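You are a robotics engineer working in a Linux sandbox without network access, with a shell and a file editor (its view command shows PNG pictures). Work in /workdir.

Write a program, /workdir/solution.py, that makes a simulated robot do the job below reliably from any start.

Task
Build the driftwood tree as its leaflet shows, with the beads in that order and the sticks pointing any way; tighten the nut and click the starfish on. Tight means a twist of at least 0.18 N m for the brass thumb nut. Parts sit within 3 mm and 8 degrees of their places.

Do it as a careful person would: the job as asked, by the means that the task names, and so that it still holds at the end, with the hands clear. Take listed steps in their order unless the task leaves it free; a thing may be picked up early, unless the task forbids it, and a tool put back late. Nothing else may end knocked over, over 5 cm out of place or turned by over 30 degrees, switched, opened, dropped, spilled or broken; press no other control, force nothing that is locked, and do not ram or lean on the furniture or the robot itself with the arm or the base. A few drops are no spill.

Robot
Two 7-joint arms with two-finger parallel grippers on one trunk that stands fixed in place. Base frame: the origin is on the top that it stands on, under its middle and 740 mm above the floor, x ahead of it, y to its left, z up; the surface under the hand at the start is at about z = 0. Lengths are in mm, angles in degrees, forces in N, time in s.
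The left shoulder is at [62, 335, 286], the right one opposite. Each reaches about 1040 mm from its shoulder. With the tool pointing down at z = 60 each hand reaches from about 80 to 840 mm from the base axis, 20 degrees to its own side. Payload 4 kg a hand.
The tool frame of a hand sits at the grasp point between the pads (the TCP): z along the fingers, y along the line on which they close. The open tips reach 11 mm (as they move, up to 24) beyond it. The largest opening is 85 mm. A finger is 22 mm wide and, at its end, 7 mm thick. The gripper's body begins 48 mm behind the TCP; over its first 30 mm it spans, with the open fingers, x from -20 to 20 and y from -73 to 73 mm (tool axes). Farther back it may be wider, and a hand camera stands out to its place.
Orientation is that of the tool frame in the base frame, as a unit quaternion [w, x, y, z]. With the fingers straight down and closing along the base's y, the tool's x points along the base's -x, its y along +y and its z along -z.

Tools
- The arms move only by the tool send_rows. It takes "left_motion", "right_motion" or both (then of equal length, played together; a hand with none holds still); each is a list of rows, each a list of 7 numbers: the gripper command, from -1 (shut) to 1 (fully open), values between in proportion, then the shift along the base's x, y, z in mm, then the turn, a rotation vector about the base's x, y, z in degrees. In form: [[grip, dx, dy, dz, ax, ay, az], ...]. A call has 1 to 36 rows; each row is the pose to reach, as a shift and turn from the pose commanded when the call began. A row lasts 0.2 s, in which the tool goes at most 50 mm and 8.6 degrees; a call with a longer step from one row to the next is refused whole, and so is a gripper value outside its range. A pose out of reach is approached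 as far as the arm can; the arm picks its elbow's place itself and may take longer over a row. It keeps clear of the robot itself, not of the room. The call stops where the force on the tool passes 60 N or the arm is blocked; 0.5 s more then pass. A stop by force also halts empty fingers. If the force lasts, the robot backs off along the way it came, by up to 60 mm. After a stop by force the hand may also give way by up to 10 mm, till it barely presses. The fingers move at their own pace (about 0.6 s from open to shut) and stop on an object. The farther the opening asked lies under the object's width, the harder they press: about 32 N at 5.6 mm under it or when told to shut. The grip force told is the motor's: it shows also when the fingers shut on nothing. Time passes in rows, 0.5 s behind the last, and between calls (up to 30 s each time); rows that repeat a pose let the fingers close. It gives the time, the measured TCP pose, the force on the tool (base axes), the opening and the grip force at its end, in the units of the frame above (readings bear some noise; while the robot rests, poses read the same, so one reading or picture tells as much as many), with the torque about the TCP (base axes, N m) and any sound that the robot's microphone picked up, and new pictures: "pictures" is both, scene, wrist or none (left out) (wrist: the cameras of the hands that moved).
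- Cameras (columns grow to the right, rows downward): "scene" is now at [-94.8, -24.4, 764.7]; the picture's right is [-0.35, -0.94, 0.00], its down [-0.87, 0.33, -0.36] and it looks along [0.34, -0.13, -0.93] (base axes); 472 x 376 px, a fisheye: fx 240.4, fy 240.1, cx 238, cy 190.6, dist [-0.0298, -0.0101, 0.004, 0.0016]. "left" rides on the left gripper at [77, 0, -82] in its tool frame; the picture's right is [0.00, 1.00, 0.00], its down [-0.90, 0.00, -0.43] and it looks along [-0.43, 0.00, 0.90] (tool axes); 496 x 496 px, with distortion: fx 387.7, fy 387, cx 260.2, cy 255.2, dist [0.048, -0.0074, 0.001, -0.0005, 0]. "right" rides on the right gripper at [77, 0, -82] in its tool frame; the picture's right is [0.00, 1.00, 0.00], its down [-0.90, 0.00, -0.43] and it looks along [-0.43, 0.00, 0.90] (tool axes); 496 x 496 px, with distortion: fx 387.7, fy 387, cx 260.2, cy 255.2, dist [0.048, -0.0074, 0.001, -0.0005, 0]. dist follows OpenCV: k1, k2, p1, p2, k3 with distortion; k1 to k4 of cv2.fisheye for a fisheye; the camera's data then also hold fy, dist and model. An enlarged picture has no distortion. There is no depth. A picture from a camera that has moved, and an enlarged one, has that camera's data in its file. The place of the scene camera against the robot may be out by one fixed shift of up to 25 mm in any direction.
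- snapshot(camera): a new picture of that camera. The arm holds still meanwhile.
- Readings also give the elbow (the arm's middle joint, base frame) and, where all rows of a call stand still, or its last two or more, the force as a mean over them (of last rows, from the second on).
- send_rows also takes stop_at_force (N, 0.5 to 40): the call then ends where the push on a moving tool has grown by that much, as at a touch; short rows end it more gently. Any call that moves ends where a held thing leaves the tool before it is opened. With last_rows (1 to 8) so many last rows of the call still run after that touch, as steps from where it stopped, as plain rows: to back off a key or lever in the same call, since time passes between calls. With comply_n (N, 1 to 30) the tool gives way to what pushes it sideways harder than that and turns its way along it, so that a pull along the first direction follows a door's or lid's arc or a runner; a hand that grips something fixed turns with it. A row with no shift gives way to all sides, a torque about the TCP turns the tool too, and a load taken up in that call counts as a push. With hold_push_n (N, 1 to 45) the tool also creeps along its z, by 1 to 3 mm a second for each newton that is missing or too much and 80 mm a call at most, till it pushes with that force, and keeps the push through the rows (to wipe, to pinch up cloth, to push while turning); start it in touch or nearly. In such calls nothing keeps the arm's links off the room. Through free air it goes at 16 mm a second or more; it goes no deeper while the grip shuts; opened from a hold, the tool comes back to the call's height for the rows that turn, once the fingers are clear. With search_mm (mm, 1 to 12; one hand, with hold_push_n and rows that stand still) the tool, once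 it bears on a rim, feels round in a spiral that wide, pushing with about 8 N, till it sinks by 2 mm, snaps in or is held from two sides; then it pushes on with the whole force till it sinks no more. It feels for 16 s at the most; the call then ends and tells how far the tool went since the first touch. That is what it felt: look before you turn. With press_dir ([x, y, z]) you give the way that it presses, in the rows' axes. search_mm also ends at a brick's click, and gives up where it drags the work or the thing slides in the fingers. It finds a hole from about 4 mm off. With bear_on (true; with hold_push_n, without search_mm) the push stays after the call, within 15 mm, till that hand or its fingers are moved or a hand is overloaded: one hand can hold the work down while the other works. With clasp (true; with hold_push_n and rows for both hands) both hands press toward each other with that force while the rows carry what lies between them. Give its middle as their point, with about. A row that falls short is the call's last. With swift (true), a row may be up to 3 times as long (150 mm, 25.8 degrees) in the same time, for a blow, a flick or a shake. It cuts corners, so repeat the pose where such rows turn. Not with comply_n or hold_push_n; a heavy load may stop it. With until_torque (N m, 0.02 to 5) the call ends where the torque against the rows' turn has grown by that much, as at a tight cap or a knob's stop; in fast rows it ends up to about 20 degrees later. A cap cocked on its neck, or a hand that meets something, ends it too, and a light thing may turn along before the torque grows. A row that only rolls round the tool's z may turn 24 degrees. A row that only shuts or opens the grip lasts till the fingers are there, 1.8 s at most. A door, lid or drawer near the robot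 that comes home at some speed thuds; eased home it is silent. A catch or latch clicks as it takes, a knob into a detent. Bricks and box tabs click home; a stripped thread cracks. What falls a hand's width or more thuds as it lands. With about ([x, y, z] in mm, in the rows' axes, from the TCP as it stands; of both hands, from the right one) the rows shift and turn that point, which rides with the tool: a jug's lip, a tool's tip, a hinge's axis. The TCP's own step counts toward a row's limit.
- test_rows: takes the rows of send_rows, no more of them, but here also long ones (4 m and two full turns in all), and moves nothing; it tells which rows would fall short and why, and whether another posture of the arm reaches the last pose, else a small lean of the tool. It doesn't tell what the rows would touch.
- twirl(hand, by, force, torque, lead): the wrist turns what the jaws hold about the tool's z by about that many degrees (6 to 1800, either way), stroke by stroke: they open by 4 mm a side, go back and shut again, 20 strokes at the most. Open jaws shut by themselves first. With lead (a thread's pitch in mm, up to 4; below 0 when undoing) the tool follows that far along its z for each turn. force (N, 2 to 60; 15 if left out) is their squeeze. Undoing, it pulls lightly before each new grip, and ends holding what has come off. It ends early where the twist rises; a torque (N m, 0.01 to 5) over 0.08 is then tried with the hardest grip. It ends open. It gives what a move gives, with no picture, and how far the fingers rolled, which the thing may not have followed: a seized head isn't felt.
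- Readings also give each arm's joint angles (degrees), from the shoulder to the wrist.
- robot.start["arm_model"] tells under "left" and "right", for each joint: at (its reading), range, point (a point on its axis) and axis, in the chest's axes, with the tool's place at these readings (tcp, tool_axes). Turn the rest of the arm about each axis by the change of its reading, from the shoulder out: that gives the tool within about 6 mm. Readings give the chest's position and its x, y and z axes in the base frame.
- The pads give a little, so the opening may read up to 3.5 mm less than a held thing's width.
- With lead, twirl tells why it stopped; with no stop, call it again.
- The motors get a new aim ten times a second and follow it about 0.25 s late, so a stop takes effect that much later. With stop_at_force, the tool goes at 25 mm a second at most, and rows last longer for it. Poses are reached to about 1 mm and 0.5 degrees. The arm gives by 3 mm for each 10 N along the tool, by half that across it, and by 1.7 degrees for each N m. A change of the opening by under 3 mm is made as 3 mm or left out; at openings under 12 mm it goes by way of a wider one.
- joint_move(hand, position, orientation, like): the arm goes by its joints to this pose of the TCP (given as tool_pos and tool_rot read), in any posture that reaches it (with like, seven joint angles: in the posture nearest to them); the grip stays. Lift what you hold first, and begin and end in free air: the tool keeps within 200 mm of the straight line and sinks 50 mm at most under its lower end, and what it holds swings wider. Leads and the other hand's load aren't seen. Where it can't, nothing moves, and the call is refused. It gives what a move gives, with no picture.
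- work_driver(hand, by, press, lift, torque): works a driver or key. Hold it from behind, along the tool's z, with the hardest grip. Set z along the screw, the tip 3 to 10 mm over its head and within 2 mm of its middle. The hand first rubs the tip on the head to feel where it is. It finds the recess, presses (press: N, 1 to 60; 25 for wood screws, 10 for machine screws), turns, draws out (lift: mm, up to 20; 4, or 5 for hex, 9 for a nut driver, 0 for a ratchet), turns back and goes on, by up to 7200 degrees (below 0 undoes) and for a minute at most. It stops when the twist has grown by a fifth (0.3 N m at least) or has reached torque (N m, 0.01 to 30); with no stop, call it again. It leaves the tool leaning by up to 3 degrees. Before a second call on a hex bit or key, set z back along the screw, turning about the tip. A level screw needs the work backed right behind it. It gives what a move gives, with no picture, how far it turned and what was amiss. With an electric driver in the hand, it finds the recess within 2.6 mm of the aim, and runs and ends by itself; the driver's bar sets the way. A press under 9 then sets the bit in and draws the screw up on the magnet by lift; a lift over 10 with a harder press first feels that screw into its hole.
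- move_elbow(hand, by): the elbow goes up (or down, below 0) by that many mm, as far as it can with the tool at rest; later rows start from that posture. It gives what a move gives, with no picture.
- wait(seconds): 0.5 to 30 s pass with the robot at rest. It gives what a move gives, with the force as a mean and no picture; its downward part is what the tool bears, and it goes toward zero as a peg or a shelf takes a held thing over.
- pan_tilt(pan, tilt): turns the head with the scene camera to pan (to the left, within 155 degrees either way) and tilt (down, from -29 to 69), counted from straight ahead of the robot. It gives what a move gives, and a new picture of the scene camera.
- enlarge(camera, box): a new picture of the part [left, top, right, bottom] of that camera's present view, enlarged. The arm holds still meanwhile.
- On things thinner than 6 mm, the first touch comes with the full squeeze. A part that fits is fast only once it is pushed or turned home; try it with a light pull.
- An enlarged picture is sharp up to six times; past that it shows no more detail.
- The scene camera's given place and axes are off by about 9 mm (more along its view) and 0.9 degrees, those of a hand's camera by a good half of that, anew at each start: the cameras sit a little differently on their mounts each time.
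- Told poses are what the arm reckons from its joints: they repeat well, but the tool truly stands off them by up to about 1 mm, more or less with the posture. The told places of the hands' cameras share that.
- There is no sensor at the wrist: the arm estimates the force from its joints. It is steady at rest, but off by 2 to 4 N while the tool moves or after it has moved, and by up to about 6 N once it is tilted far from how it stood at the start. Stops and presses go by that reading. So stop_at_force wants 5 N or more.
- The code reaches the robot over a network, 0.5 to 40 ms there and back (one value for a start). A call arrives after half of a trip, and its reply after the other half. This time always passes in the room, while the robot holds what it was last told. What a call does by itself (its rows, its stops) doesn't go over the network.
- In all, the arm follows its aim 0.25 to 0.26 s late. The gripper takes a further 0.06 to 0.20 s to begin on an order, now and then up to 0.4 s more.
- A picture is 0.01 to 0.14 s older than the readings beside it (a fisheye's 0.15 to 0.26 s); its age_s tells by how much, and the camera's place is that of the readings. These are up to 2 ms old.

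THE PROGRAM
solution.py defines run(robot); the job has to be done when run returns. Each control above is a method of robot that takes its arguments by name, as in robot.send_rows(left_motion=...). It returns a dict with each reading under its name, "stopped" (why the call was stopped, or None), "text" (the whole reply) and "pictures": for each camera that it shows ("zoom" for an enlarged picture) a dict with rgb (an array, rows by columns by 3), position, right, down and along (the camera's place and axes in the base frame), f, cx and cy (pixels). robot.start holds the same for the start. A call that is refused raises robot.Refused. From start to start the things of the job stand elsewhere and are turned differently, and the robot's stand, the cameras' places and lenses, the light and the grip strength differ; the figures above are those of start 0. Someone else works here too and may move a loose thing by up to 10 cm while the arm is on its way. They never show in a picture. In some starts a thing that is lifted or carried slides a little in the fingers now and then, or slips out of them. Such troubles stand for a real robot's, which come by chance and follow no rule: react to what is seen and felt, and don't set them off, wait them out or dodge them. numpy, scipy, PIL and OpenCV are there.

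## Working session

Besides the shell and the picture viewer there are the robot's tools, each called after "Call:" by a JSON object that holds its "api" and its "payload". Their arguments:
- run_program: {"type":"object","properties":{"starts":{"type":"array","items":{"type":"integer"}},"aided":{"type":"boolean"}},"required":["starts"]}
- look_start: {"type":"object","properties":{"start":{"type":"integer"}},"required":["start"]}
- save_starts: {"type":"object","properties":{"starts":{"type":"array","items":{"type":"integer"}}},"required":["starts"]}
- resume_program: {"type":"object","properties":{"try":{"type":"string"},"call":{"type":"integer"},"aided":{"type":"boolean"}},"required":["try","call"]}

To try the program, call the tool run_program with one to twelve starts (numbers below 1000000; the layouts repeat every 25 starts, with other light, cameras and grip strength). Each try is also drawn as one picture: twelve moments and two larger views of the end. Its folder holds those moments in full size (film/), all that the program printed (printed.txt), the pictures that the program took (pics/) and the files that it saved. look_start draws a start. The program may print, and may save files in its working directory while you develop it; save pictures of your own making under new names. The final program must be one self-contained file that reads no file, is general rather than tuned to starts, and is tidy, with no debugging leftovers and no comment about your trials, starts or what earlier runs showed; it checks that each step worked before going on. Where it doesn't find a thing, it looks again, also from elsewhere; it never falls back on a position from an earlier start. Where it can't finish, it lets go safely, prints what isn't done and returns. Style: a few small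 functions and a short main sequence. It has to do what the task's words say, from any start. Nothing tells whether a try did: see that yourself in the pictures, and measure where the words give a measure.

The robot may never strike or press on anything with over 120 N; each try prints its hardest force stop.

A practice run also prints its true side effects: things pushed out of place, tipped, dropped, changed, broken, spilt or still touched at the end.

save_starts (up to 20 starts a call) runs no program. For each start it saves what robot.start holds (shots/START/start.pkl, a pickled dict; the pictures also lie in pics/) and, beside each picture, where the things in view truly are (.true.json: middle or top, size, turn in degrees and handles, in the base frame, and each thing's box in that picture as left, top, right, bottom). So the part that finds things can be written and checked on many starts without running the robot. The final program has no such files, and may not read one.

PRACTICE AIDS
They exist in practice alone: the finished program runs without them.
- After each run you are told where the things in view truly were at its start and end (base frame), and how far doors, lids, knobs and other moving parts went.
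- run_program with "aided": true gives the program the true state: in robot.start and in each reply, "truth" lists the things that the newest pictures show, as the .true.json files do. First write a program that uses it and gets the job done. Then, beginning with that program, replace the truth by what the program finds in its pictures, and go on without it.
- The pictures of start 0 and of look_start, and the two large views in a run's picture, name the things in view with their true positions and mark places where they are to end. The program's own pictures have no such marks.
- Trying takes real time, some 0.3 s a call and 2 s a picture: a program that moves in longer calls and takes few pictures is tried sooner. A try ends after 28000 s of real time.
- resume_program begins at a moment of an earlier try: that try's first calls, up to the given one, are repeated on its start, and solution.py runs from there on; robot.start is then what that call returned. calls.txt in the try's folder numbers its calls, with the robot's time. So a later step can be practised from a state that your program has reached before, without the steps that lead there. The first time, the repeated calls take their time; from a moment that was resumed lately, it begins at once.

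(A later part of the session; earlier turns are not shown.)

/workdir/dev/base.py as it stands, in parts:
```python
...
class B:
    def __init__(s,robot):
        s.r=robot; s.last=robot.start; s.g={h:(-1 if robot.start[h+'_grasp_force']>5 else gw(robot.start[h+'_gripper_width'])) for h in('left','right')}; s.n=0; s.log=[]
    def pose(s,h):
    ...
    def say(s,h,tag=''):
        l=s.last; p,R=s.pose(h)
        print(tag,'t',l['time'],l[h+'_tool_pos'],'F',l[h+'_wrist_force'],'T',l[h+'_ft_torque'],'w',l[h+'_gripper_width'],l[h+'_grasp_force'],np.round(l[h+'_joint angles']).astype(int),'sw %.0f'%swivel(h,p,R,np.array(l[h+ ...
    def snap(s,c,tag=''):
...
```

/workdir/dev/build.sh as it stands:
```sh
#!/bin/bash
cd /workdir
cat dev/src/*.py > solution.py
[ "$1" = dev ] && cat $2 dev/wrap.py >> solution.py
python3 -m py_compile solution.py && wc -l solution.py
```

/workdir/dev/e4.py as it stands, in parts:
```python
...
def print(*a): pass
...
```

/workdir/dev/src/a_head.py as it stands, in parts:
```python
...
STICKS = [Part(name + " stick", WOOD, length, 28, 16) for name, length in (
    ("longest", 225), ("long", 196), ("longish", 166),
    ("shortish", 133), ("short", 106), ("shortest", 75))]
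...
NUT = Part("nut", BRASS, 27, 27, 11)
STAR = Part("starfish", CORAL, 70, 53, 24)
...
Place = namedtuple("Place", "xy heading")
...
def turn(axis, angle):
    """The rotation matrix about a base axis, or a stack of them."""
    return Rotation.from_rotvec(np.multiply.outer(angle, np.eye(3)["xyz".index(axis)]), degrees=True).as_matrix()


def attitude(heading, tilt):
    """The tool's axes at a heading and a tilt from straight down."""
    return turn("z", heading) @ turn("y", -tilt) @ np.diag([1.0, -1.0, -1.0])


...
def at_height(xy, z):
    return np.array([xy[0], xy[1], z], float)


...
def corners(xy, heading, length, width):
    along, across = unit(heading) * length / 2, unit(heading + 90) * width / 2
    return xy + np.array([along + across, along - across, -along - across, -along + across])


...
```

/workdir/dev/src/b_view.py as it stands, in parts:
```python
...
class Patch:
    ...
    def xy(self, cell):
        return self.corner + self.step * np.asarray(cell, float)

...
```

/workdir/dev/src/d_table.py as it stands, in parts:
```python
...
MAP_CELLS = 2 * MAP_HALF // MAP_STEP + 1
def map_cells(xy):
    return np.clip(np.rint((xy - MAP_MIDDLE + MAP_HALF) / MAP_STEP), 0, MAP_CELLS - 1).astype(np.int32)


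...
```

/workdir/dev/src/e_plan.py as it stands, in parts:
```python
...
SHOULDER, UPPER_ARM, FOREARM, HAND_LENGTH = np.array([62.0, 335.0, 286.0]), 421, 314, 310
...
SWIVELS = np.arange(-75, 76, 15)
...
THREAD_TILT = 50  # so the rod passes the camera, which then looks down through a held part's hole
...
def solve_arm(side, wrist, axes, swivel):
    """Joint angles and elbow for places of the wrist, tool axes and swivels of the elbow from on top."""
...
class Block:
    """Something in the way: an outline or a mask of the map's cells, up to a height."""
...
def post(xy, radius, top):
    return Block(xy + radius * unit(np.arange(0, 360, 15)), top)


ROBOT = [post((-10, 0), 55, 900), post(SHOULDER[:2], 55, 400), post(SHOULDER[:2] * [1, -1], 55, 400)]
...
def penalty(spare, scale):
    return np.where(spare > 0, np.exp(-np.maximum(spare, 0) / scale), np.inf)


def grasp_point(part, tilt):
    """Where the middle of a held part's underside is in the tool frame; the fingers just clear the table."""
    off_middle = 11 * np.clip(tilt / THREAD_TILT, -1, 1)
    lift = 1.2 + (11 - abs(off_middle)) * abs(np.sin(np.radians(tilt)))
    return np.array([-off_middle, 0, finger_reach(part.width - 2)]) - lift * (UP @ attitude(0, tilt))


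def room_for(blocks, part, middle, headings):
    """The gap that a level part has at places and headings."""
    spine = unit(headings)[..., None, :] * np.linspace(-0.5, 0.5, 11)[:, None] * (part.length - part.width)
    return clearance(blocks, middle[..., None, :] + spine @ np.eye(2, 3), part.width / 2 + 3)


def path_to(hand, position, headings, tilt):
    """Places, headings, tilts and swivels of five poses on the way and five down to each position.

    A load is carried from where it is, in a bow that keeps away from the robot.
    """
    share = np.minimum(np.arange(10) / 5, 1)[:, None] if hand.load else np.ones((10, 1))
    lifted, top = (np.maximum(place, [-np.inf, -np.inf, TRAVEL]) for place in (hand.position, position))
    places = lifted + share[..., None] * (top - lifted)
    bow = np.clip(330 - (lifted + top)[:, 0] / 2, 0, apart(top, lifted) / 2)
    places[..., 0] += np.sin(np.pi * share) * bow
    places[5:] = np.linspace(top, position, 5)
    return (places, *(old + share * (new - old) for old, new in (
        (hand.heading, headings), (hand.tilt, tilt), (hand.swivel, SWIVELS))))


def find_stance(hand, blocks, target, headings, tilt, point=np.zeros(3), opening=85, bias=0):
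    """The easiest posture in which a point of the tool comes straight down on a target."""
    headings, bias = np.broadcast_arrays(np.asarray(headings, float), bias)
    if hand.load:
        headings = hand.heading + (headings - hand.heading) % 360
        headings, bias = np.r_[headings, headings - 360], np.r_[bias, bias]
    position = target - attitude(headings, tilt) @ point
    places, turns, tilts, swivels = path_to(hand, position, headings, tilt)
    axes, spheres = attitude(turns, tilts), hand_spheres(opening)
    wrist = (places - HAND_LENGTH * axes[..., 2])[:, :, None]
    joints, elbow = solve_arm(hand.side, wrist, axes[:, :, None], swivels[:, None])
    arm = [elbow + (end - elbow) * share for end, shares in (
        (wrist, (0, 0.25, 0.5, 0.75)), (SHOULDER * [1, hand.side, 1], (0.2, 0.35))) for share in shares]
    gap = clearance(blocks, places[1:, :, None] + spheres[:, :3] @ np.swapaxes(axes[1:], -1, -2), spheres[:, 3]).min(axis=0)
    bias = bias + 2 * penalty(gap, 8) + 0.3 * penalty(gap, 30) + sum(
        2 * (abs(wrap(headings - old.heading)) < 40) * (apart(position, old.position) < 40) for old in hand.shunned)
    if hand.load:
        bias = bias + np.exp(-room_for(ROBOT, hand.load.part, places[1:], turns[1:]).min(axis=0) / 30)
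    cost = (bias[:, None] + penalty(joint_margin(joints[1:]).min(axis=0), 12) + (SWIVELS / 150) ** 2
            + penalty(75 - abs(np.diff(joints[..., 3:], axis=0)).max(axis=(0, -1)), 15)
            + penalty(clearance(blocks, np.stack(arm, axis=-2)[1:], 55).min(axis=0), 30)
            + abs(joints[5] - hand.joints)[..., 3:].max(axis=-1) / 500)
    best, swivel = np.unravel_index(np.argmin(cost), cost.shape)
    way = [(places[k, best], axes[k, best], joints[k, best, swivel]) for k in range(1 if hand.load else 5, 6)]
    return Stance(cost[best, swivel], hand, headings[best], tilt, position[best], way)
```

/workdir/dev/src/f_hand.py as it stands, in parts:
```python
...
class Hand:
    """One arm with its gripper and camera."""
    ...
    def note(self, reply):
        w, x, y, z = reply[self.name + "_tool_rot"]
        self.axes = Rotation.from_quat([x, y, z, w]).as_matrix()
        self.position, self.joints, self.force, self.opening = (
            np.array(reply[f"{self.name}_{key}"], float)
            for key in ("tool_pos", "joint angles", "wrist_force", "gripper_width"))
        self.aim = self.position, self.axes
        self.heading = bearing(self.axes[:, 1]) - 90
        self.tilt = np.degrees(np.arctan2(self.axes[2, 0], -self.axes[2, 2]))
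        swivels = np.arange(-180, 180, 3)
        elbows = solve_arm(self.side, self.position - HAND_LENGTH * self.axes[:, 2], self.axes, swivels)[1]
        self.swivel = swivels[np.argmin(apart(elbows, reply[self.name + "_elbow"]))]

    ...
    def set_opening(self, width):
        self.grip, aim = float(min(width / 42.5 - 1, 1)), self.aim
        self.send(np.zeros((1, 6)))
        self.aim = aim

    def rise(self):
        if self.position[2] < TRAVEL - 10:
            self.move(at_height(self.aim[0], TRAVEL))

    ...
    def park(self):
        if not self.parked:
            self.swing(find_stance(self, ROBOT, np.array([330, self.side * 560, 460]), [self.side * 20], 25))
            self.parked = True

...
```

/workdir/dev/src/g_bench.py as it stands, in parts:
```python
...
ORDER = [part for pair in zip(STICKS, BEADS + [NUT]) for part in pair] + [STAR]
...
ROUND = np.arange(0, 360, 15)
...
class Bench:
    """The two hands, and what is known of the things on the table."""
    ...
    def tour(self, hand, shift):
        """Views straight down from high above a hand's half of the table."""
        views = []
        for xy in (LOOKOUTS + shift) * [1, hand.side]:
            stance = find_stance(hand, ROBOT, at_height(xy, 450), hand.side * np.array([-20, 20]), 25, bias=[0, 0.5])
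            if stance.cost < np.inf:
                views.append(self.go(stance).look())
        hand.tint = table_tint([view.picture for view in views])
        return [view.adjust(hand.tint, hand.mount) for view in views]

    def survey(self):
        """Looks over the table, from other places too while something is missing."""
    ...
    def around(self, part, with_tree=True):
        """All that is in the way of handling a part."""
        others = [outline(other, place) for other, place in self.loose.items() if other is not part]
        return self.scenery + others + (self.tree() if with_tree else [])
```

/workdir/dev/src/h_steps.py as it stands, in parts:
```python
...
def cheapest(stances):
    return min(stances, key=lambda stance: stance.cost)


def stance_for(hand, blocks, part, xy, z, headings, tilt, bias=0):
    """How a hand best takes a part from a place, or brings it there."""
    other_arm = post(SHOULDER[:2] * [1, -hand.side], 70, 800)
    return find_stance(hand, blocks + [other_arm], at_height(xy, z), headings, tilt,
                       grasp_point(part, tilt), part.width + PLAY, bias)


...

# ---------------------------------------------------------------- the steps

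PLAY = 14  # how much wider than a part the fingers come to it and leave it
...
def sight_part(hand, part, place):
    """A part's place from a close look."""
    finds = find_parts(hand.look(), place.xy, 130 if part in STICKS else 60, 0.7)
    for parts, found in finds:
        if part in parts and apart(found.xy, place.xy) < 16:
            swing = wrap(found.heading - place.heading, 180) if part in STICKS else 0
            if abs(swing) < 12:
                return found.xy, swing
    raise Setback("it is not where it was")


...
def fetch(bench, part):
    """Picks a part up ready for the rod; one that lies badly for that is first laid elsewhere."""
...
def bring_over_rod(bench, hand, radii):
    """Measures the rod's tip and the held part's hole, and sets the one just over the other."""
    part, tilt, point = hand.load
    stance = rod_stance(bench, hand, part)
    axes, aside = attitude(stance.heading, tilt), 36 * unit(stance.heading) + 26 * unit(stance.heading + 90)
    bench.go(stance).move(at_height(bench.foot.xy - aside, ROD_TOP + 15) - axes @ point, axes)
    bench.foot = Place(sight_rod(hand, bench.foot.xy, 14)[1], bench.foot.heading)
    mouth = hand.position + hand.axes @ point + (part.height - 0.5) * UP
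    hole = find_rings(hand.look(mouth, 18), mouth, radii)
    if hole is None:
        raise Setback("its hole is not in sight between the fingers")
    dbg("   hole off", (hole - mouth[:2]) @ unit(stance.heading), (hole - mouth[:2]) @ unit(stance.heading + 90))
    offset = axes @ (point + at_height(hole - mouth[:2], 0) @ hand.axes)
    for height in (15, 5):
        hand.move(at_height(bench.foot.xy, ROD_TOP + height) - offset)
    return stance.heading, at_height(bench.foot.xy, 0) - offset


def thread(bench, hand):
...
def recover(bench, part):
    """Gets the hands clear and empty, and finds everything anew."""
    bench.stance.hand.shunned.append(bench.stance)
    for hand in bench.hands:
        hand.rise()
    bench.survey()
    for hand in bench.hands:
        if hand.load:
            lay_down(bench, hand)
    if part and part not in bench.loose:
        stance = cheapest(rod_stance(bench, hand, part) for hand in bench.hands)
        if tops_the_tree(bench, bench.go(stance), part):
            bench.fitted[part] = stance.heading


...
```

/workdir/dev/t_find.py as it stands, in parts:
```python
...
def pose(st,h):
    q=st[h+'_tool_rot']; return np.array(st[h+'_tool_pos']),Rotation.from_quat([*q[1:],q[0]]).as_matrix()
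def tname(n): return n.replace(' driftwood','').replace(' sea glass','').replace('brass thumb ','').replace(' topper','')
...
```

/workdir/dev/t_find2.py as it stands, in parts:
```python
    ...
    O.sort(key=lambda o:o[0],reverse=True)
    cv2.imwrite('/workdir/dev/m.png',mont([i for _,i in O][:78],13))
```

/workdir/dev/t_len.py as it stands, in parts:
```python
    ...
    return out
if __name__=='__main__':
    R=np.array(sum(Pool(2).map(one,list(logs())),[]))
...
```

View /workdir/start0/pics/000_scene.png

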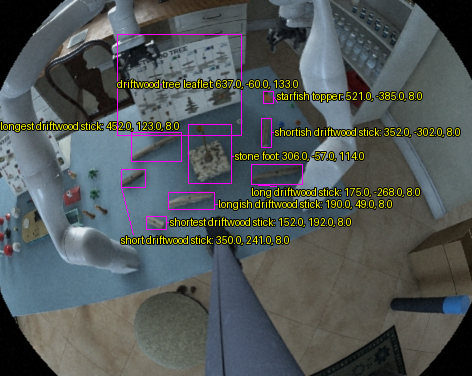

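```bash
cd /workdir; python3 - <<'E'
import re
def sub(f,a,b,n=1):
    s=open(f).read(); assert s.count(a)>=1,(f,a); open(f,'w').write(s.replace(a,b) if n==0 else s.replace(a,b,n))
f='dev/src/e_plan.py'
sub(f,'def path_to(hand, position, headings, tilt):','def path_to(hand, position, headings, tilt, load):')
sub(f,'[:, None] if hand.load else np.ones((10, 1))','[:, None] if load else np.ones((10, 1))')
sub(f,'opening=85, bias=0):','opening=85, bias=0, load=None):')
sub(f,'''    if hand.load:
        headings =''','''    if load:
        headings =''')
sub(f,'path_to(hand, position, headings, tilt)\n','path_to(hand, position, headings, tilt, load)\n')
sub(f,'''    if hand.load:
        bias = bias + np.exp(-room_for(ROBOT, hand.load.part,''','''    if load:
        bias = bias + np.exp(-room_for(ROBOT, load.part,''')
sub(f,'range(1 if hand.load else 5, 6)','range(1 if load else 5, 6)')
f='dev/src/f_hand.py'
sub(f,'[self.side * 20], 25))','[self.side * 20], 25, load=self.load))')
f='dev/src/g_bench.py'
sub(f,'''hand.side * np.array([-20, 20]), 25, bias=[0, 0.5])''','''hand.side * np.array([-20, 20]), 25,
                                 bias=[0, 0.5], load=hand.load)''')
f='dev/src/h_steps.py'
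s=open(f).read()
a=s.index('def stance_for'); b=s.index('# ---------------------------------------------------------------- the steps')
s=s[:a]+'''def stance_for(hand, blocks, part, target, headings, tilt, bias=0, load=None):
    """How a hand best takes a part from a place, or brings it there."""
    other_arm = post(SHOULDER[:2] * [1, -hand.side], 70, 800)
    return find_stance(hand, blocks + [other_arm], target, headings, tilt,
                       grasp_point(part, tilt), part.width + PLAY, bias, load)


def grip_headings(part, place):
    return place.heading + np.array([0, 180]) if part in STICKS else ROUND


def rod_stance(bench, hand, part, load=None):
    """A way onto the rod that leaves the parts on the table uncovered."""
    blocks, seat = bench.around(part, with_tree=False), at_height(bench.foot.xy, bench.seat())
    bias = penalty(room_for(blocks, part, seat, ROUND), 10) + 2 * np.exp(-room_for(blocks, part, seat * [1, 1, 0], ROUND) / 30)
    return stance_for(hand, blocks, part, seat, ROUND, 0 if part is NUT else THREAD_TILT, bias, load)


def pick_stance(blocks, part, place, onward):
    """The best grip from which the same hand goes on to one of the onward stances."""
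    return cheapest(stance_for(s.hand, blocks, part, at_height(place.xy, 0), grip_headings(part, place), s.tilt, s.cost)
                    for s in onward)


def lay_stance(bench, hand):
    """A way to a free spot from which the held part can be taken to the rod."""
    part, tilt, _ = hand.load
    blocks, onward = bench.around(part), [rod_stance(bench, h, part) for h in bench.hands]
    spots = np.mgrid[170:580:30, -700:450:30, 0:1].reshape(3, -1).T
    room = room_for(blocks + [bench.edge], part, spots[:, None], ROUND[:12])
    lays = []
    for index in np.argsort(-np.minimum(room, 45) + bench.dice.uniform(0, 20, room.shape), axis=None)[:60]:
        spot, gap = spots[index // 12], room.flat[index]
        place = Place(spot[:2], ROUND[index % 12])
        bias = penalty(gap, 15) + min(pick_stance(blocks, part, place, onward).cost, 20)
        lays.append(stance_for(hand, blocks, part, spot, grip_headings(part, place), tilt, bias, hand.load))
    return cheapest(lays)


'''+s[b:]
s=s.replace('''    for parts, found in finds:
        if part in parts and apart''','''    for named, found, _ in finds:
        if named is part and apart''')
s=s.replace('stance = rod_stance(bench, hand, part)\n    axes, aside','stance = rod_stance(bench, hand, part, hand.load)\n    axes, aside')
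s=s.replace('''    for hand in bench.hands:
        hand.rise()
    bench.survey()
    for hand in bench.hands:
        if hand.load:''','''    for hand in bench.hands:
        hand.rise()
        if not hand.load:
            hand.set_opening(85)
    bench.survey()
    for hand in bench.hands:
        if hand.load:''')
open(f,'w').write(s)
E
dev/build.sh dev
```

```text
972 solution.py
```

Call:
{"api": "run_program", "payload": {"starts": [0]}}

```text
start 0: the program ran to its end; ended at 2 s after 2 calls; force stops 0; side effects: none; picture: runs/014_start0/film.png
truly, at the start (base frame, mm): stone foot middle [306.0, -57.0, 114.0], turned -87.0 degrees; longest driftwood stick middle [452.0, 123.0, 8.0], turned -81.0 degrees; green sea glass bead middle [451.0, -472.0, 6.0], turned -167.0 degrees; long driftwood stick middle [175.0, -268.0, 8.0], turned 85.0 degrees; longish driftwood stick middle [190.0, 49.0, 8.0], turned -97.0 degrees; white sea glass bead middle [436.0, -225.0, 6.0], turned 9.0 degrees; shortish driftwood stick middle [352.0, -302.0, 8.0], turned 152.0 degrees; short driftwood stick middle [350.0, 241.0, 8.0], turned -74.0 degrees; shortest driftwood stick middle [152.0, 192.0, 8.0], turned 46.0 degrees; brass thumb nut middle [465.0, -66.0, 6.0], turned 88.0 degrees; starfish topper middle [521.0, -385.0, 8.0], turned -97.0 degrees; driftwood tree leaflet middle [637.0, -60.0, 133.0], turned -89.0 degrees
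truly, at the end (base frame, mm): stone foot middle [306.0, -57.0, 114.0], turned -87.0 degrees; longest driftwood stick middle [452.0, 123.0, 8.0], turned -81.0 degrees; green sea glass bead middle [451.0, -472.0, 6.0], turned -167.0 degrees; long driftwood stick middle [175.0, -268.0, 8.0], turned 85.0 degrees; longish driftwood stick middle [190.0, 49.0, 8.0], turned -97.0 degrees; white sea glass bead middle [436.0, -225.0, 6.0], turned 9.0 degrees; shortish driftwood stick middle [352.0, -302.0, 8.0], turned 152.0 degrees; short driftwood stick middle [350.0, 241.0, 8.0], turned -74.0 degrees; shortest driftwood stick middle [152.0, 192.0, 8.0], turned 46.0 degrees; brass thumb nut middle [465.0, -66.0, 6.0], turned 88.0 degrees; starfish topper middle [521.0, -385.0, 8.0], turned -97.0 degrees; driftwood tree leaflet middle [637.0, -60.0, 133.0], turned -89.0 degrees
^^^^^^^^^^^^^^^^^^^^^^^^^^^^^^^^^^^^^^^^^^^^^^^^^^^^^^^^
  File "scipy/spatial/transform/_rotation.pyx", line 1280, in scipy.spatial.transform._rotation.Rotation.from_rotvec
ValueError: Expected `rot_vec` to have shape (3,) or (N, 3), got (10, 2, 3)
```

```bash
cd /workdir; python3 - <<'E'
def sub(f,a,b,n=1):
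    s=open(f).read(); assert s.count(a)>=1,(f,a); open(f,'w').write(s.replace(a,b,n))
sub('dev/src/a_head.py','''    return Rotation.from_rotvec(np.multiply.outer(angle, np.eye(3)["xyz".index(axis)]), degrees=True).as_matrix()''',
'''    vectors = np.outer(angle, np.eye(3)["xyz".index(axis)])
    return Rotation.from_rotvec(vectors, degrees=True).as_matrix().reshape(*np.shape(angle), 3, 3)''')
E
cat > dev/t_plan.py <<'E'
# offline planning run on true layouts with an ideal robot: t_plan.py [layouts]
import sys,glob,json,pickle,time; sys.path.insert(0,'/workdir/dev')
exec(''.join(open(f).read() for f in sorted(glob.glob('/workdir/dev/src/[a-y]_*.py'))))
def dbg(*a): pass
def tname(n): return n.replace(' driftwood','').replace(' sea glass','').replace('brass thumb ','').replace(' topper','')
def truth(n):
    T={}
    for f in glob.glob(f'/workdir/shots/{n}/pics/*.true.json'):
        for x in json.load(open(f))['things']: T[tname(x['name'])+(str(x['centre']) if 'palm' in x['name'] else '')]=x
    for f in glob.glob(f'/workdir/runs/00[89]_start{100+n}/log.pkl'):
        for k,x in pickle.load(open(f,'rb'))[-1][1].items(): T.setdefault(tname(k),x)
    return T
class Fake:
    class Refused(Exception): pass
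    def __init__(s):
        s.st={}; s.calls=0
        for n,sd in(('left',1),('right',-1)):
            p=np.array([330,sd*560,460.]); a=attitude(sd*20,25); j,e=solve_arm(sd,p-310*a[:,2],a,np.array(0.)); s.st[n]=dict(p=p,a=a,j=j,e=e,w=85,sd=sd,sw=0.)
        s.start=s.reply()
    def reply(s):
        r=dict(stopped=None,text='',time=0); s.calls+=1
        for n,x in s.st.items():
            r.update({n+'_tool_rot':np.roll(Rotation.from_matrix(x['a']).as_quat(),1),n+'_tool_pos':x['p'],n+'_joint angles':x['j'],n+'_wrist_force':[0,0,0],n+'_gripper_width':x['w'],n+'_elbow':x['e']})
        return r
    def joint_move(s,hand,position,orientation,like):
        x=s.st[hand]; x['p']=np.array(position); x['a']=Rotation.from_quat(np.roll(orientation,-1)).as_matrix()
        sw=np.arange(-180,180,1.); j,e=solve_arm(x['sd'],x['p']-310*x['a'][:,2],x['a'],sw); i=np.argmin(abs(j-like).max(-1)); x['j'],x['e'],x['sw']=j[i],e[i],sw[i]
        return s.reply()
    def send_rows(s,**k):
        n='left' if 'left_motion' in k else 'right'; row=np.array(k[n+'_motion'][-1]); x=s.st[n]
        x['p']=x['p']+row[1:4]; x['a']=Rotation.from_rotvec(row[4:],degrees=True).as_matrix()@x['a']
        x['j'],x['e']=solve_arm(x['sd'],x['p']-310*x['a'][:,2],x['a'],np.array(x['sw'])); x['w']=max((row[0]+1)*42.5,s.width)
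        return s.reply()
    width=0
def setup(n):
    T=truth(n); xy=lambda k:np.array(T[k]['centre'][:2]); R=Fake(); b=Bench(R); lf='driftwood tree leaflet'
    b.scenery=ROBOT+[Block(corners(xy(lf),T[lf]['yaw'],420,193*(1-k/10)),265*(k+1)/10) for k in range(10)]+[Block(corners(xy(k),0,T[k]['size'][0],T[k]['size'][1]),90) for k in T if 'palm' in k]
    b.foot=Place(xy('stone foot'),T['stone foot']['yaw']); b.loose={p:Place(xy(p.name),T[p.name]['yaw']+(90 if p is STAR else 0)) for p in ORDER if p.name in T}
    top=np.zeros((MAP_CELLS,)*2,bool); c0,c1=map_cells(np.array([20,-820])),map_cells(np.array([760,460])); top[c0[0]:c1[0],c0[1]:c1[1]]=True; b.edge=Block(~top,0)
    return R,b
sight_part=lambda hand,part,place:(place.xy,0)
sight_rod=lambda hand,xy,half:(None,xy)
find_rings=lambda v,c,r:c[:2]
tops_the_tree=lambda *a:True
Hand.look=lambda *a:None
if __name__=='__main__':
  go0=Bench.go; log=[]
  def go(s,st): log.append(st); return go0(s,st)
  Bench.go=go
  for n in map(int,sys.argv[1:]) if sys.argv[1:] else range(25):
    R,b=setup(n); out=[]; t0=time.time()
    for p in ORDER[:-1]:
        if p not in b.loose: out.append('?'); b.fitted[p]=0; continue
        R.width=p.width-2; log.clear()
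        try: thread(b,fetch(b,p)); ok=''
        except Setback as e:
            ok='**'+str(e)[:12]+'**'; b.fitted[p]=0; b.loose.pop(p,None)
            for h in b.hands: h.load=None
        out.append((log[-1].hand.name[0] if len(log)==2 and not ok else '/'.join('%s%d:%.0f'%(s.hand.name[0],s.tilt,s.cost) for s in log))+ok)
    print(n,' '.join(out),'%ds'%(time.time()-t0),R.calls,flush=True)
E
cd dev; (python3 t_plan.py $(seq 0 12) > /tmp/a.txt 2>&1 &  python3 t_plan.py $(seq 13 24) > /tmp/b.txt 2>&1; wait); cat /tmp/a.txt /tmp/b.txt
```

```text
0 r r r r r25:2/r25:1/l50:1/l50:2 l50:1/l50:inf**no arm finds** l50:1/l50:inf**no arm finds** r50:1/r50:inf**no arm finds** r50:1/r50:inf**no arm finds** r50:1/r50:inf**no arm finds** l r 2s 215
1 l50:2/l50:inf**no arm finds** r r r l50:2/l50:inf**no arm finds** r l50:1/l50:inf**no arm finds** r r25:1/r25:inf**no arm finds** ? l50:1/l50:inf**no arm finds** r 1s 185
2 l0:0/l0:1/r50:1/r50:inf**no arm finds** r r50:2/r50:inf**no arm finds** r50:1/r50:inf**no arm finds** l25:1/l25:1/l50:1/l50:2 r l0:2/l0:1/r50:1/r50:inf**no arm finds** r l50:1/l50:inf**no arm finds** r r0:1/r0:1/l50:1/l50:inf**no arm finds** r 4s 263
3 l50:1/l50:inf**no arm finds** r50:1/r50:inf**no arm finds** r r l l50:1/l50:inf**no arm finds** r0:0/r0:1/r50:1/r50:2 l r0:0/r0:1/l50:1/l50:2 r r0:2/r0:2/l50:1/l50:3 l 3s 280
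4 r50:1/r50:inf**no arm finds** r50:1/r50:inf**no arm finds** r r r0:1/r0:2/r50:1/r50:1 l25:3/l25:1/r50:1/r50:inf**no arm finds** r r l l l25:1/l25:2/r50:1/r50:inf**no arm finds** l 5s 266
5 r50:2/r50:inf**no arm finds** r50:2/r50:inf**no arm finds** r0:1/r0:2/l50:2/l50:inf**no arm finds** l50:2/l50:inf**no arm finds** r r r50:1/r50:inf**no arm finds** r r l r25:1/r25:inf**no arm finds** r50:1/r50:1/r0:0/r0:0 5s 221
6 l50:2/l50:inf**no arm finds** l50:1/l50:inf**no arm finds** r l r0:1/r0:2/r50:1/r50:2 l50:1/l50:inf**no arm finds** l50:2/l50:inf**no arm finds** r r0:0/r0:1/l50:1/l50:2 r l r 2s 248
7 l r r50:2/r50:inf**no arm finds** r l r50:1/r50:inf**no arm finds** l0:inf**no arm finds** r50:1/r50:inf**no arm finds** r25:0/r25:1/r50:1/r50:1 r50:2/r50:inf**no arm finds** l r 2s 207
8 r50:1/r50:inf**no arm finds** l50:1/l50:inf**no arm finds** r50:2/r50:inf**no arm finds** r r0:1/r0:1/r50:1/r50:2 l50:1/l50:inf**no arm finds** l0:inf**no arm finds** l50:1/l50:inf**no arm finds** l50:2/l50:inf**no arm finds** r l r 2s 188
9 l r r r l50:1/l50:inf**no arm finds** l r r l0:2/l0:2/r50:2/r50:inf**no arm finds** l50:2/l50:inf**no arm finds** r25:2/r25:1/r50:1/r50:1 r25:2/r25:1/r0:1/r0:0 5s 279
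10 l r r r r r ? r r r r r 1s 235
11 r50:3/r50:inf**no arm finds** l50:1/l50:inf**no arm finds** r50:1/r50:inf**no arm finds** r50:1/r50:inf**no arm finds** r0:0/r0:1/r50:1/r50:inf**no arm finds** r50:1/r50:inf**no arm finds** r0:1/r0:1/r50:1/r50:inf**no arm finds** r50:1/r50:inf**no arm finds** l l50:1/l50:inf**no arm finds** r0:0/r0:1/l50:1/l50:inf**no arm finds** r 4s 195
12 l r r0:0/r0:2/r50:2/r50:3 r r r l50:2/l50:inf**no arm finds** r l0:inf**no arm finds** r50:1/r50:inf**no arm finds** l r 2s 238
13 r0:1/r0:2/r50:2/r50:3 l l l50:1/l50:inf**no arm finds** l r l50:1/l50:inf**no arm finds** r l r l0:inf**no arm finds** l 2s 229
14 r50:2/r50:inf**no arm finds** l r r50:1/r50:inf**no arm finds** l r r0:0/r0:1/r50:1/r50:2 l50:1/l50:inf**no arm finds** l50:2/l50:inf**no arm finds** l50:1/l50:inf**no arm finds** r50:1/r50:inf**no arm finds** l 2s 210
15 l l l0:inf**no arm finds** r50:1/r50:inf**no arm finds** r0:1/r0:2/r50:1/r50:1 l0:inf**no arm finds** r0:1/r0:2/l50:1/l50:inf**no arm finds** l l50:3/l50:inf**no arm finds** r r r 3s 214
16 r r50:1/r50:inf**no arm finds** r25:1/r25:2/r50:1/r50:2 l50:1/l50:inf**no arm finds** l50:3/l50:inf**no arm finds** l50:1/l50:inf**no arm finds** r0:0/r0:2/l50:1/l50:inf**no arm finds** r l50:2/l50:inf**no arm finds** l50:1/l50:inf**no arm finds** l r 3s 212
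17 l50:2/l50:inf**no arm finds** l50:1/l50:inf**no arm finds** r r l0:0/l0:1/r50:1/r50:inf**no arm finds** ? l50:1/l50:inf**no arm finds** ? l50:1/l50:inf**no arm finds** r l0:3/l0:1/r50:1/r50:inf**no arm finds** r 2s 183
18 r50:2/r50:inf**no arm finds** l50:1/l50:inf**no arm finds** l50:1/l50:inf**no arm finds** l50:1/l50:inf**no arm finds** r r r r l l25:1/l25:1/r50:1/r50:1 l l 4s 225
19 r50:1/r50:inf**no arm finds** l50:1/l50:inf**no arm finds** r l50:1/l50:inf**no arm finds** l50:2/l50:inf**no arm finds** r50:1/r50:inf**no arm finds** r l50:1/l50:inf**no arm finds** r r l l 1s 186
20 l r50:1/r50:inf**no arm finds** r l50:1/l50:inf**no arm finds** l0:inf**no arm finds** r r0:0/r0:1/r50:1/r50:2 r l r50:1/r50:inf**no arm finds** r50:1/r50:inf**no arm finds** l 2s 211
21 l l50:1/l50:inf**no arm finds** r l50:1/l50:inf**no arm finds** r0:0/r0:1/r50:1/r50:2 r r50:2/r50:inf**no arm finds** r l0:0/l0:1/l50:0/l50:1 r r l 3s 259
22 l l50:2/l50:inf**no arm finds** r r l0:inf**no arm finds** r l0:inf**no arm finds** r50:2/r50:inf**no arm finds** r25:1/r25:2/r50:1/r50:1 r l r 2s 216
23 r50:1/r50:inf**no arm finds** r50:1/r50:inf**no arm finds** l50:1/l50:inf**no arm finds** l50:1/l50:inf**no arm finds** l50:1/l50:inf**no arm finds** l50:1/l50:inf**no arm finds** r25:0/r25:1/r50:1/r50:inf**no arm finds** r r50:1/r50:inf**no arm finds** r l25:1/l25:1/r50:1/r50:2 l 3s 199
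24 l r r25:2/r25:2/r50:1/r50:2 r r25:1/r25:2/r50:1/r50:2 r l0:0/l0:1/r50:1/r50:inf**no arm finds** l50:1/l50:inf**no arm finds** l r l l 3s 290
```

```bash
cd /workdir; python3 -c "
import pickle
s=pickle.load(open('shots/0/start.pkl','rb'))
for j in s['arm_model']['left']['joints'] if 'joints' in s['arm_model']['left'] else [s['arm_model']['left']]: print(j)
"; cat dev/x_jm.py; grep -h -i "refus" runs/01*/dev.txt runs/01*/printed.txt | cut -c1-400 | sort | uniq -c | sort -rn | head -12; tail -30 runs/013_start0/printed.txt | cut -c1-250
```

```text
{'at': [16.24, 35.31, -25.12, 58.39, 14.21, 88.99, 142.54], 'range': [[-175.0, 175.0], [-126.0, 126.0], [-175.0, 175.0], [2.0, 145.0], [-175.0, 175.0], [-117.0, 117.0], [-175.0, 175.0]], 'point': [[60.0, 330.0, -128.3], [61.5, 335.2, 0.0], [180.0, 307.3, 171.7], [293.1, 268.3, 344.9], [454.8, 136.7, 342.8], [538.8, 72.2, 340.9], [538.6, 72.1, 173.4]], 'axis': [[0.0, 0.0, -1.0], [0.2797, 0.9601, 0.0], [0.5549, -0.1617, 0.816], [0.5859, 0.7723, -0.2454], [0.7938, -0.6079, -0.0179], [0.608, 0.7939, 0.0001], [-0.0002, 0.0003, -1.0]], 'slides': [False, False, False, False, False, False, False], 'tcp': [538.6, 72.1, 31.4], 'tool_axes': [[-1.0, -0.0003, 0.0002], [-0.0003, 1.0, 0.0003], [-0.0002, 0.0003, -1.0]]}

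def fk(side,q):
    q=q*JOINT_SIGNS[side]
    A=turn('z',q[0])@turn('y',q[1])@turn('z',q[2]); B=A@turn('y',q[3]); C=B@turn('z',q[4])@turn('y',q[5])@turn('z',q[6]+180)
    return SHOULDER*[1,side,1]+421*A[:,2]+314*B[:,2]+310*C[:,2],C
def run(robot):
    bench=Bench(robot); rng=np.random.default_rng(1)
    h=[h for h in bench.hands if h.opening<30][0]; h.grip=-1.; n=0; res=[]
    while n<130:
        xy=rng.uniform([150,-500],[560,200])*[1,-h.side]; tilt=50
        st=find_stance(h,ROBOT+[post((62,-h.side*335),70,800)],at_height(xy,25),[rng.uniform(0,360)],tilt)
        if st.cost>3: continue
        n+=1; q0=h.joints.copy()
        F=[fk(h.side,q0+(st.joints-q0)*s) for s in np.linspace(0,1,21)]; P=np.array([f[0] for f in F])
        d=normalise(P[-1]-P[0]); L=apart(P[-1],P[0]); t=np.clip((P-P[0])@d,0,L); dev=apart(P,P[0]+t[:,None]*d).max(); sink=min(P[0,2],P[-1,2])-P[:,2].min()
        up=UP@F[0][1]; tl=max(np.degrees(np.arccos(np.clip((f[1]@up)[2],-1,1))) for f in F)
        t0=h.time if hasattr(h,'time') else 0
        try: h.swing(st); ok=1
        except Setback: ok=0
        res.append((ok,round(dev),round(sink),round(tl),int(abs(q0-st.joints).max()),int(q0[5]*st.joints[5]<0),int(abs(h.joints-st.joints).max()*ok)))
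    _pk.dump(res,open('res.pkl','wb'))
QUIET=True
     63    SETBACK joint_move was refused: it found no way there; nothing moved
     10 <run_path>.Setback: joint_move was refused: it found no way there; nothing moved
     10     raise Setback(f"{control} was refused: {refusal}") from None
      1 98 swing REFUSED
      1 9 swing REFUSED
      1 83 swing REFUSED
      1 82 swing<go<_go<tour<survey REFUSED
      1 82 joint_move was refused: it found no way there; nothing moved
      1 81 swing<go<_go<tour<survey REFUSED
      1 81 joint_move was refused: it found no way there; nothing moved
      1 80 swing<go<_go<tour<survey REFUSED
      1 80 joint_move was refused: it found no way there; nothing moved
```

```bash
cd /workdir; ls runs/013_start0; python3 -c "
import pickle,numpy as np
r=np.array(pickle.load(open('runs/013_start0/res.pkl','rb')))
print('ok dev sink tl maxq flip off')
for ok in (1,0):
  x=r[r[:,0]==ok]; print(ok,len(x)); print(x[np.argsort(x[:,4])][-14:] if ok else x[x[:,5]==0])
  print('flips',x[x[:,5]==1][:12])
"
```

```text
calls.txt
dev.txt
film
film.png
log.pkl
printed.txt
res.pkl
solution.py
ok dev sink tl maxq flip off
1 92
[[  1 393 230  62 215   1   5]
 [  1 399   0  93 216   0   4]
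 [  1 150 141  71 217   0   2]
 [  1 154 142  96 221   0   2]
 [  1 152 150 103 222   0   2]
 [  1 122 115  77 228   0   2]
 [  1 135 129 101 228   0   2]
 [  1  98  93  78 241   0   1]
 [  1  96  93 103 251   0   1]
 [  1  72  69  89 253   0   0]
 [  1  68  68  89 257   0   1]
 [  1  79  74 102 264   0   2]
 [  1  79  75  96 269   0   1]
 [  1 294  67  26 279   1  10]]
flips [[  1 420  71  42 183   1   5]
 [  1 246  38  48 174   1   1]
 [  1 330   0  15 161   1   3]
 [  1 384   0  19 170   1   2]
 [  1 165  54  39 183   1   3]
 [  1 226   0  31 179   1   1]
 [  1 393 230  62 215   1   5]
 [  1 278 169  65 202   1   1]
 [  1 309   0  32 201   1   1]
 [  1 197   0  23 163   1   1]
 [  1 306 139  40 190   1   3]
 [  1 303   0  32 165   1   3]]
0 38
[[  0  80  78  91 255   0   0]
 [  0 160 123  92 230   0   0]
 [  0  88  82  89 252   0   0]
 [  0 164 161  78 215   0   0]
 [  0 141 127  91 234   0   0]
 [  0 105  91  72 237   0   0]
 [  0  28  24  22 110   0   0]
 [  0 151 147  70 203   0   0]
 [  0 134 112  70 226   0   0]
 [  0 145   0  16  69   0   0]
 [  0  50  13   5 105   0   0]
 [  0  49  19  32 116   0   0]
 [  0 115 108  58 197   0   0]
 [  0 121 118  63 214   0   0]
 [  0 230   0  44 176   0   0]
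 [  0  71  64  69 211   0   0]
 [  0  35   3   1  47   0   0]]
flips [[  0 126   0  18 103   1   0]
 [  0 348 166  69 197   1   0]
 [  0 408   0  27 205   1   0]
 [  0 393  42  29 198   1   0]
 [  0 263   0  22 149   1   0]
 [  0 264  21  25 202   1   0]
 [  0 523 147  65 204   1   0]
 [  0 377   3  33 159   1   0]
 [  0 338  64  65 179   1   0]
 [  0 249  13  13 159   1   0]
 [  0 425  32  51 172   1   0]
 [  0 331  47  53 184   1   0]]
```

```bash
cd /workdir; python3 - <<'E'
def sub(f,a,b,n=1):
    s=open(f).read(); assert s.count(a)>=1,(f,a); open(f,'w').write(s.replace(a,b,n))
f='dev/src/e_plan.py'
sub(f,'''    return (places, *(old + share * (new - old) for old, new in (
        (hand.heading, headings), (hand.tilt, tilt), (hand.swivel, SWIVELS))))''','''    turns, tilts, swivels = (old + share * (new - old) for old, new in (
        (hand.heading, headings), (hand.tilt, tilt), (hand.swivel, SWIVELS)))
    upright = np.sin(np.pi * share) * np.minimum(abs(headings - hand.heading) / 120, 1)
    places[..., 2] += 30 * upright
    return places, turns, tilts * (1 - upright), swivels''')
E
cd dev; (python3 t_plan.py $(seq 0 12) > /tmp/a.txt 2>&1 &  python3 t_plan.py $(seq 13 24) > /tmp/b.txt 2>&1; wait); cat /tmp/a.txt /tmp/b.txt | sed 's/no arm finds//g'
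```

```text
0 r r r r r0:2/r0:1/r50:1/r50:1 r l50:1/l50:inf**** r r r l r 2s 274
1 l r r r r r l50:1/l50:inf**** r50:1/r50:inf**** r25:1/r25:2/r50:1/r50:inf**** ? l l 2s 225
2 l0:0/l0:1/r50:1/r50:inf**** r50:2/r50:inf**** r r l25:1/l25:1/l50:1/l50:1 r l0:2/l0:1/r50:1/r50:inf**** r l r r0:1/r0:1/l50:1/l50:inf**** r 4s 294
3 l l r r r l50:1/l50:inf**** r0:0/r0:1/r50:1/r50:1 r50:1/r50:inf**** r0:0/r0:1/l50:1/l50:inf**** r r0:2/r0:2/l50:1/l50:1 l 3s 285
4 r50:1/r50:inf**** r l25:1/l25:3/r50:1/r50:inf**** l r0:1/r0:1/r50:1/r50:1 l25:3/l25:1/r50:1/r50:inf**** r r l l l25:1/l25:2/l50:1/l50:1 l 6s 305
5 r50:2/r50:inf**** r r0:1/r0:2/l50:2/l50:inf**** l r r r r r l r25:1/r25:inf**** r50:1/r50:1/r0:0/r0:0 5s 266
6 l l50:1/l50:inf**** r l r0:1/r0:2/r50:1/r50:1 r r r r0:0/r0:1/r50:1/r50:1 r r r 3s 290
7 l r r r l l l0:inf**** l r25:0/r25:1/r50:1/r50:1 r l r 2s 266
8 r l50:1/l50:inf**** r r r0:0/r0:1/r50:1/r50:1 l50:1/l50:inf**** l0:inf**** l50:1/l50:inf**** l r l r 2s 229
9 l r r r l50:1/l50:inf**** l r r l0:2/l0:2/r50:1/r50:inf**** l50:2/l50:inf**** r25:2/r25:1/r50:1/r50:1 r25:2/r25:1/r0:0/r0:0 5s 287
10 l50:2/l50:inf**** r r r0:1/r0:1/l50:1/l50:inf**** r r ? r r r r r 3s 235
11 r r r r r r r0:1/r0:1/r50:1/r50:1 r l l50:0/l50:inf**** r0:0/r0:1/l50:1/l50:inf**** r 3s 279
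12 l50:3/l50:inf**** r r0:0/r0:2/r50:2/r50:2 r r r r0:0/r0:2/l50:1/l50:inf**** l0:inf**** l0:inf**** r l50:1/l50:inf**** r 2s 220
13 r0:1/r0:2/r50:2/r50:1 l l l l l50:0/l50:inf**** r r l l l0:inf**** l 2s 250
14 r50:2/r50:inf**** l r l l r50:1/r50:inf**** r0:0/r0:1/r50:1/r50:1 r l l50:1/l50:inf**** r50:1/r50:inf**** l 2s 236
15 l l l l50:1/l50:inf**** r0:1/r0:2/r50:1/r50:1 l0:1/l0:1/l50:1/l50:1 r0:1/r0:2/r50:1/r50:1 l l50:3/l50:inf**** r r r 6s 295
16 r r r25:1/r25:2/r50:1/r50:2 r l l50:1/l50:inf**** r0:0/r0:2/r50:1/r50:1 r l50:2/l50:inf**** l50:1/l50:inf**** l r 3s 259
17 l50:2/l50:inf**** l50:1/l50:inf**** r r l0:0/l0:1/r50:1/r50:inf**** ? l50:1/l50:inf**** ? l50:1/l50:inf**** r l0:3/l0:1/r50:1/r50:1 r 2s 199
18 r r50:1/r50:inf**** l l50:1/l50:inf**** r r r r l r l l 1s 242
19 r l50:1/l50:inf**** r r l50:2/l50:inf**** r r r r r l l 1s 245
20 l r r l r r r0:0/r0:1/r50:0/r50:1 r l r50:2/r50:inf**** r50:1/r50:inf**** l 2s 259
21 l r r r r0:0/r0:1/r50:1/r50:1 r r r l0:0/l0:1/l50:0/l50:1 r r r 3s 305
22 l r r r r0:1/r0:2/r50:1/r50:2 r l0:inf**** r r25:1/r25:2/r50:1/r50:1 r l r 3s 281
23 r50:1/r50:inf**** r l l l50:1/l50:inf**** l r25:0/r25:1/r50:1/r50:inf**** r r r l25:1/l25:1/r50:0/r50:1 l 3s 268
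24 l r r25:2/r25:2/r50:1/r50:1 r r0:1/r0:1/r50:1/r50:1 r l0:0/l0:1/r50:1/r50:inf**** l50:1/l50:inf**** l l l l 4s 296
```

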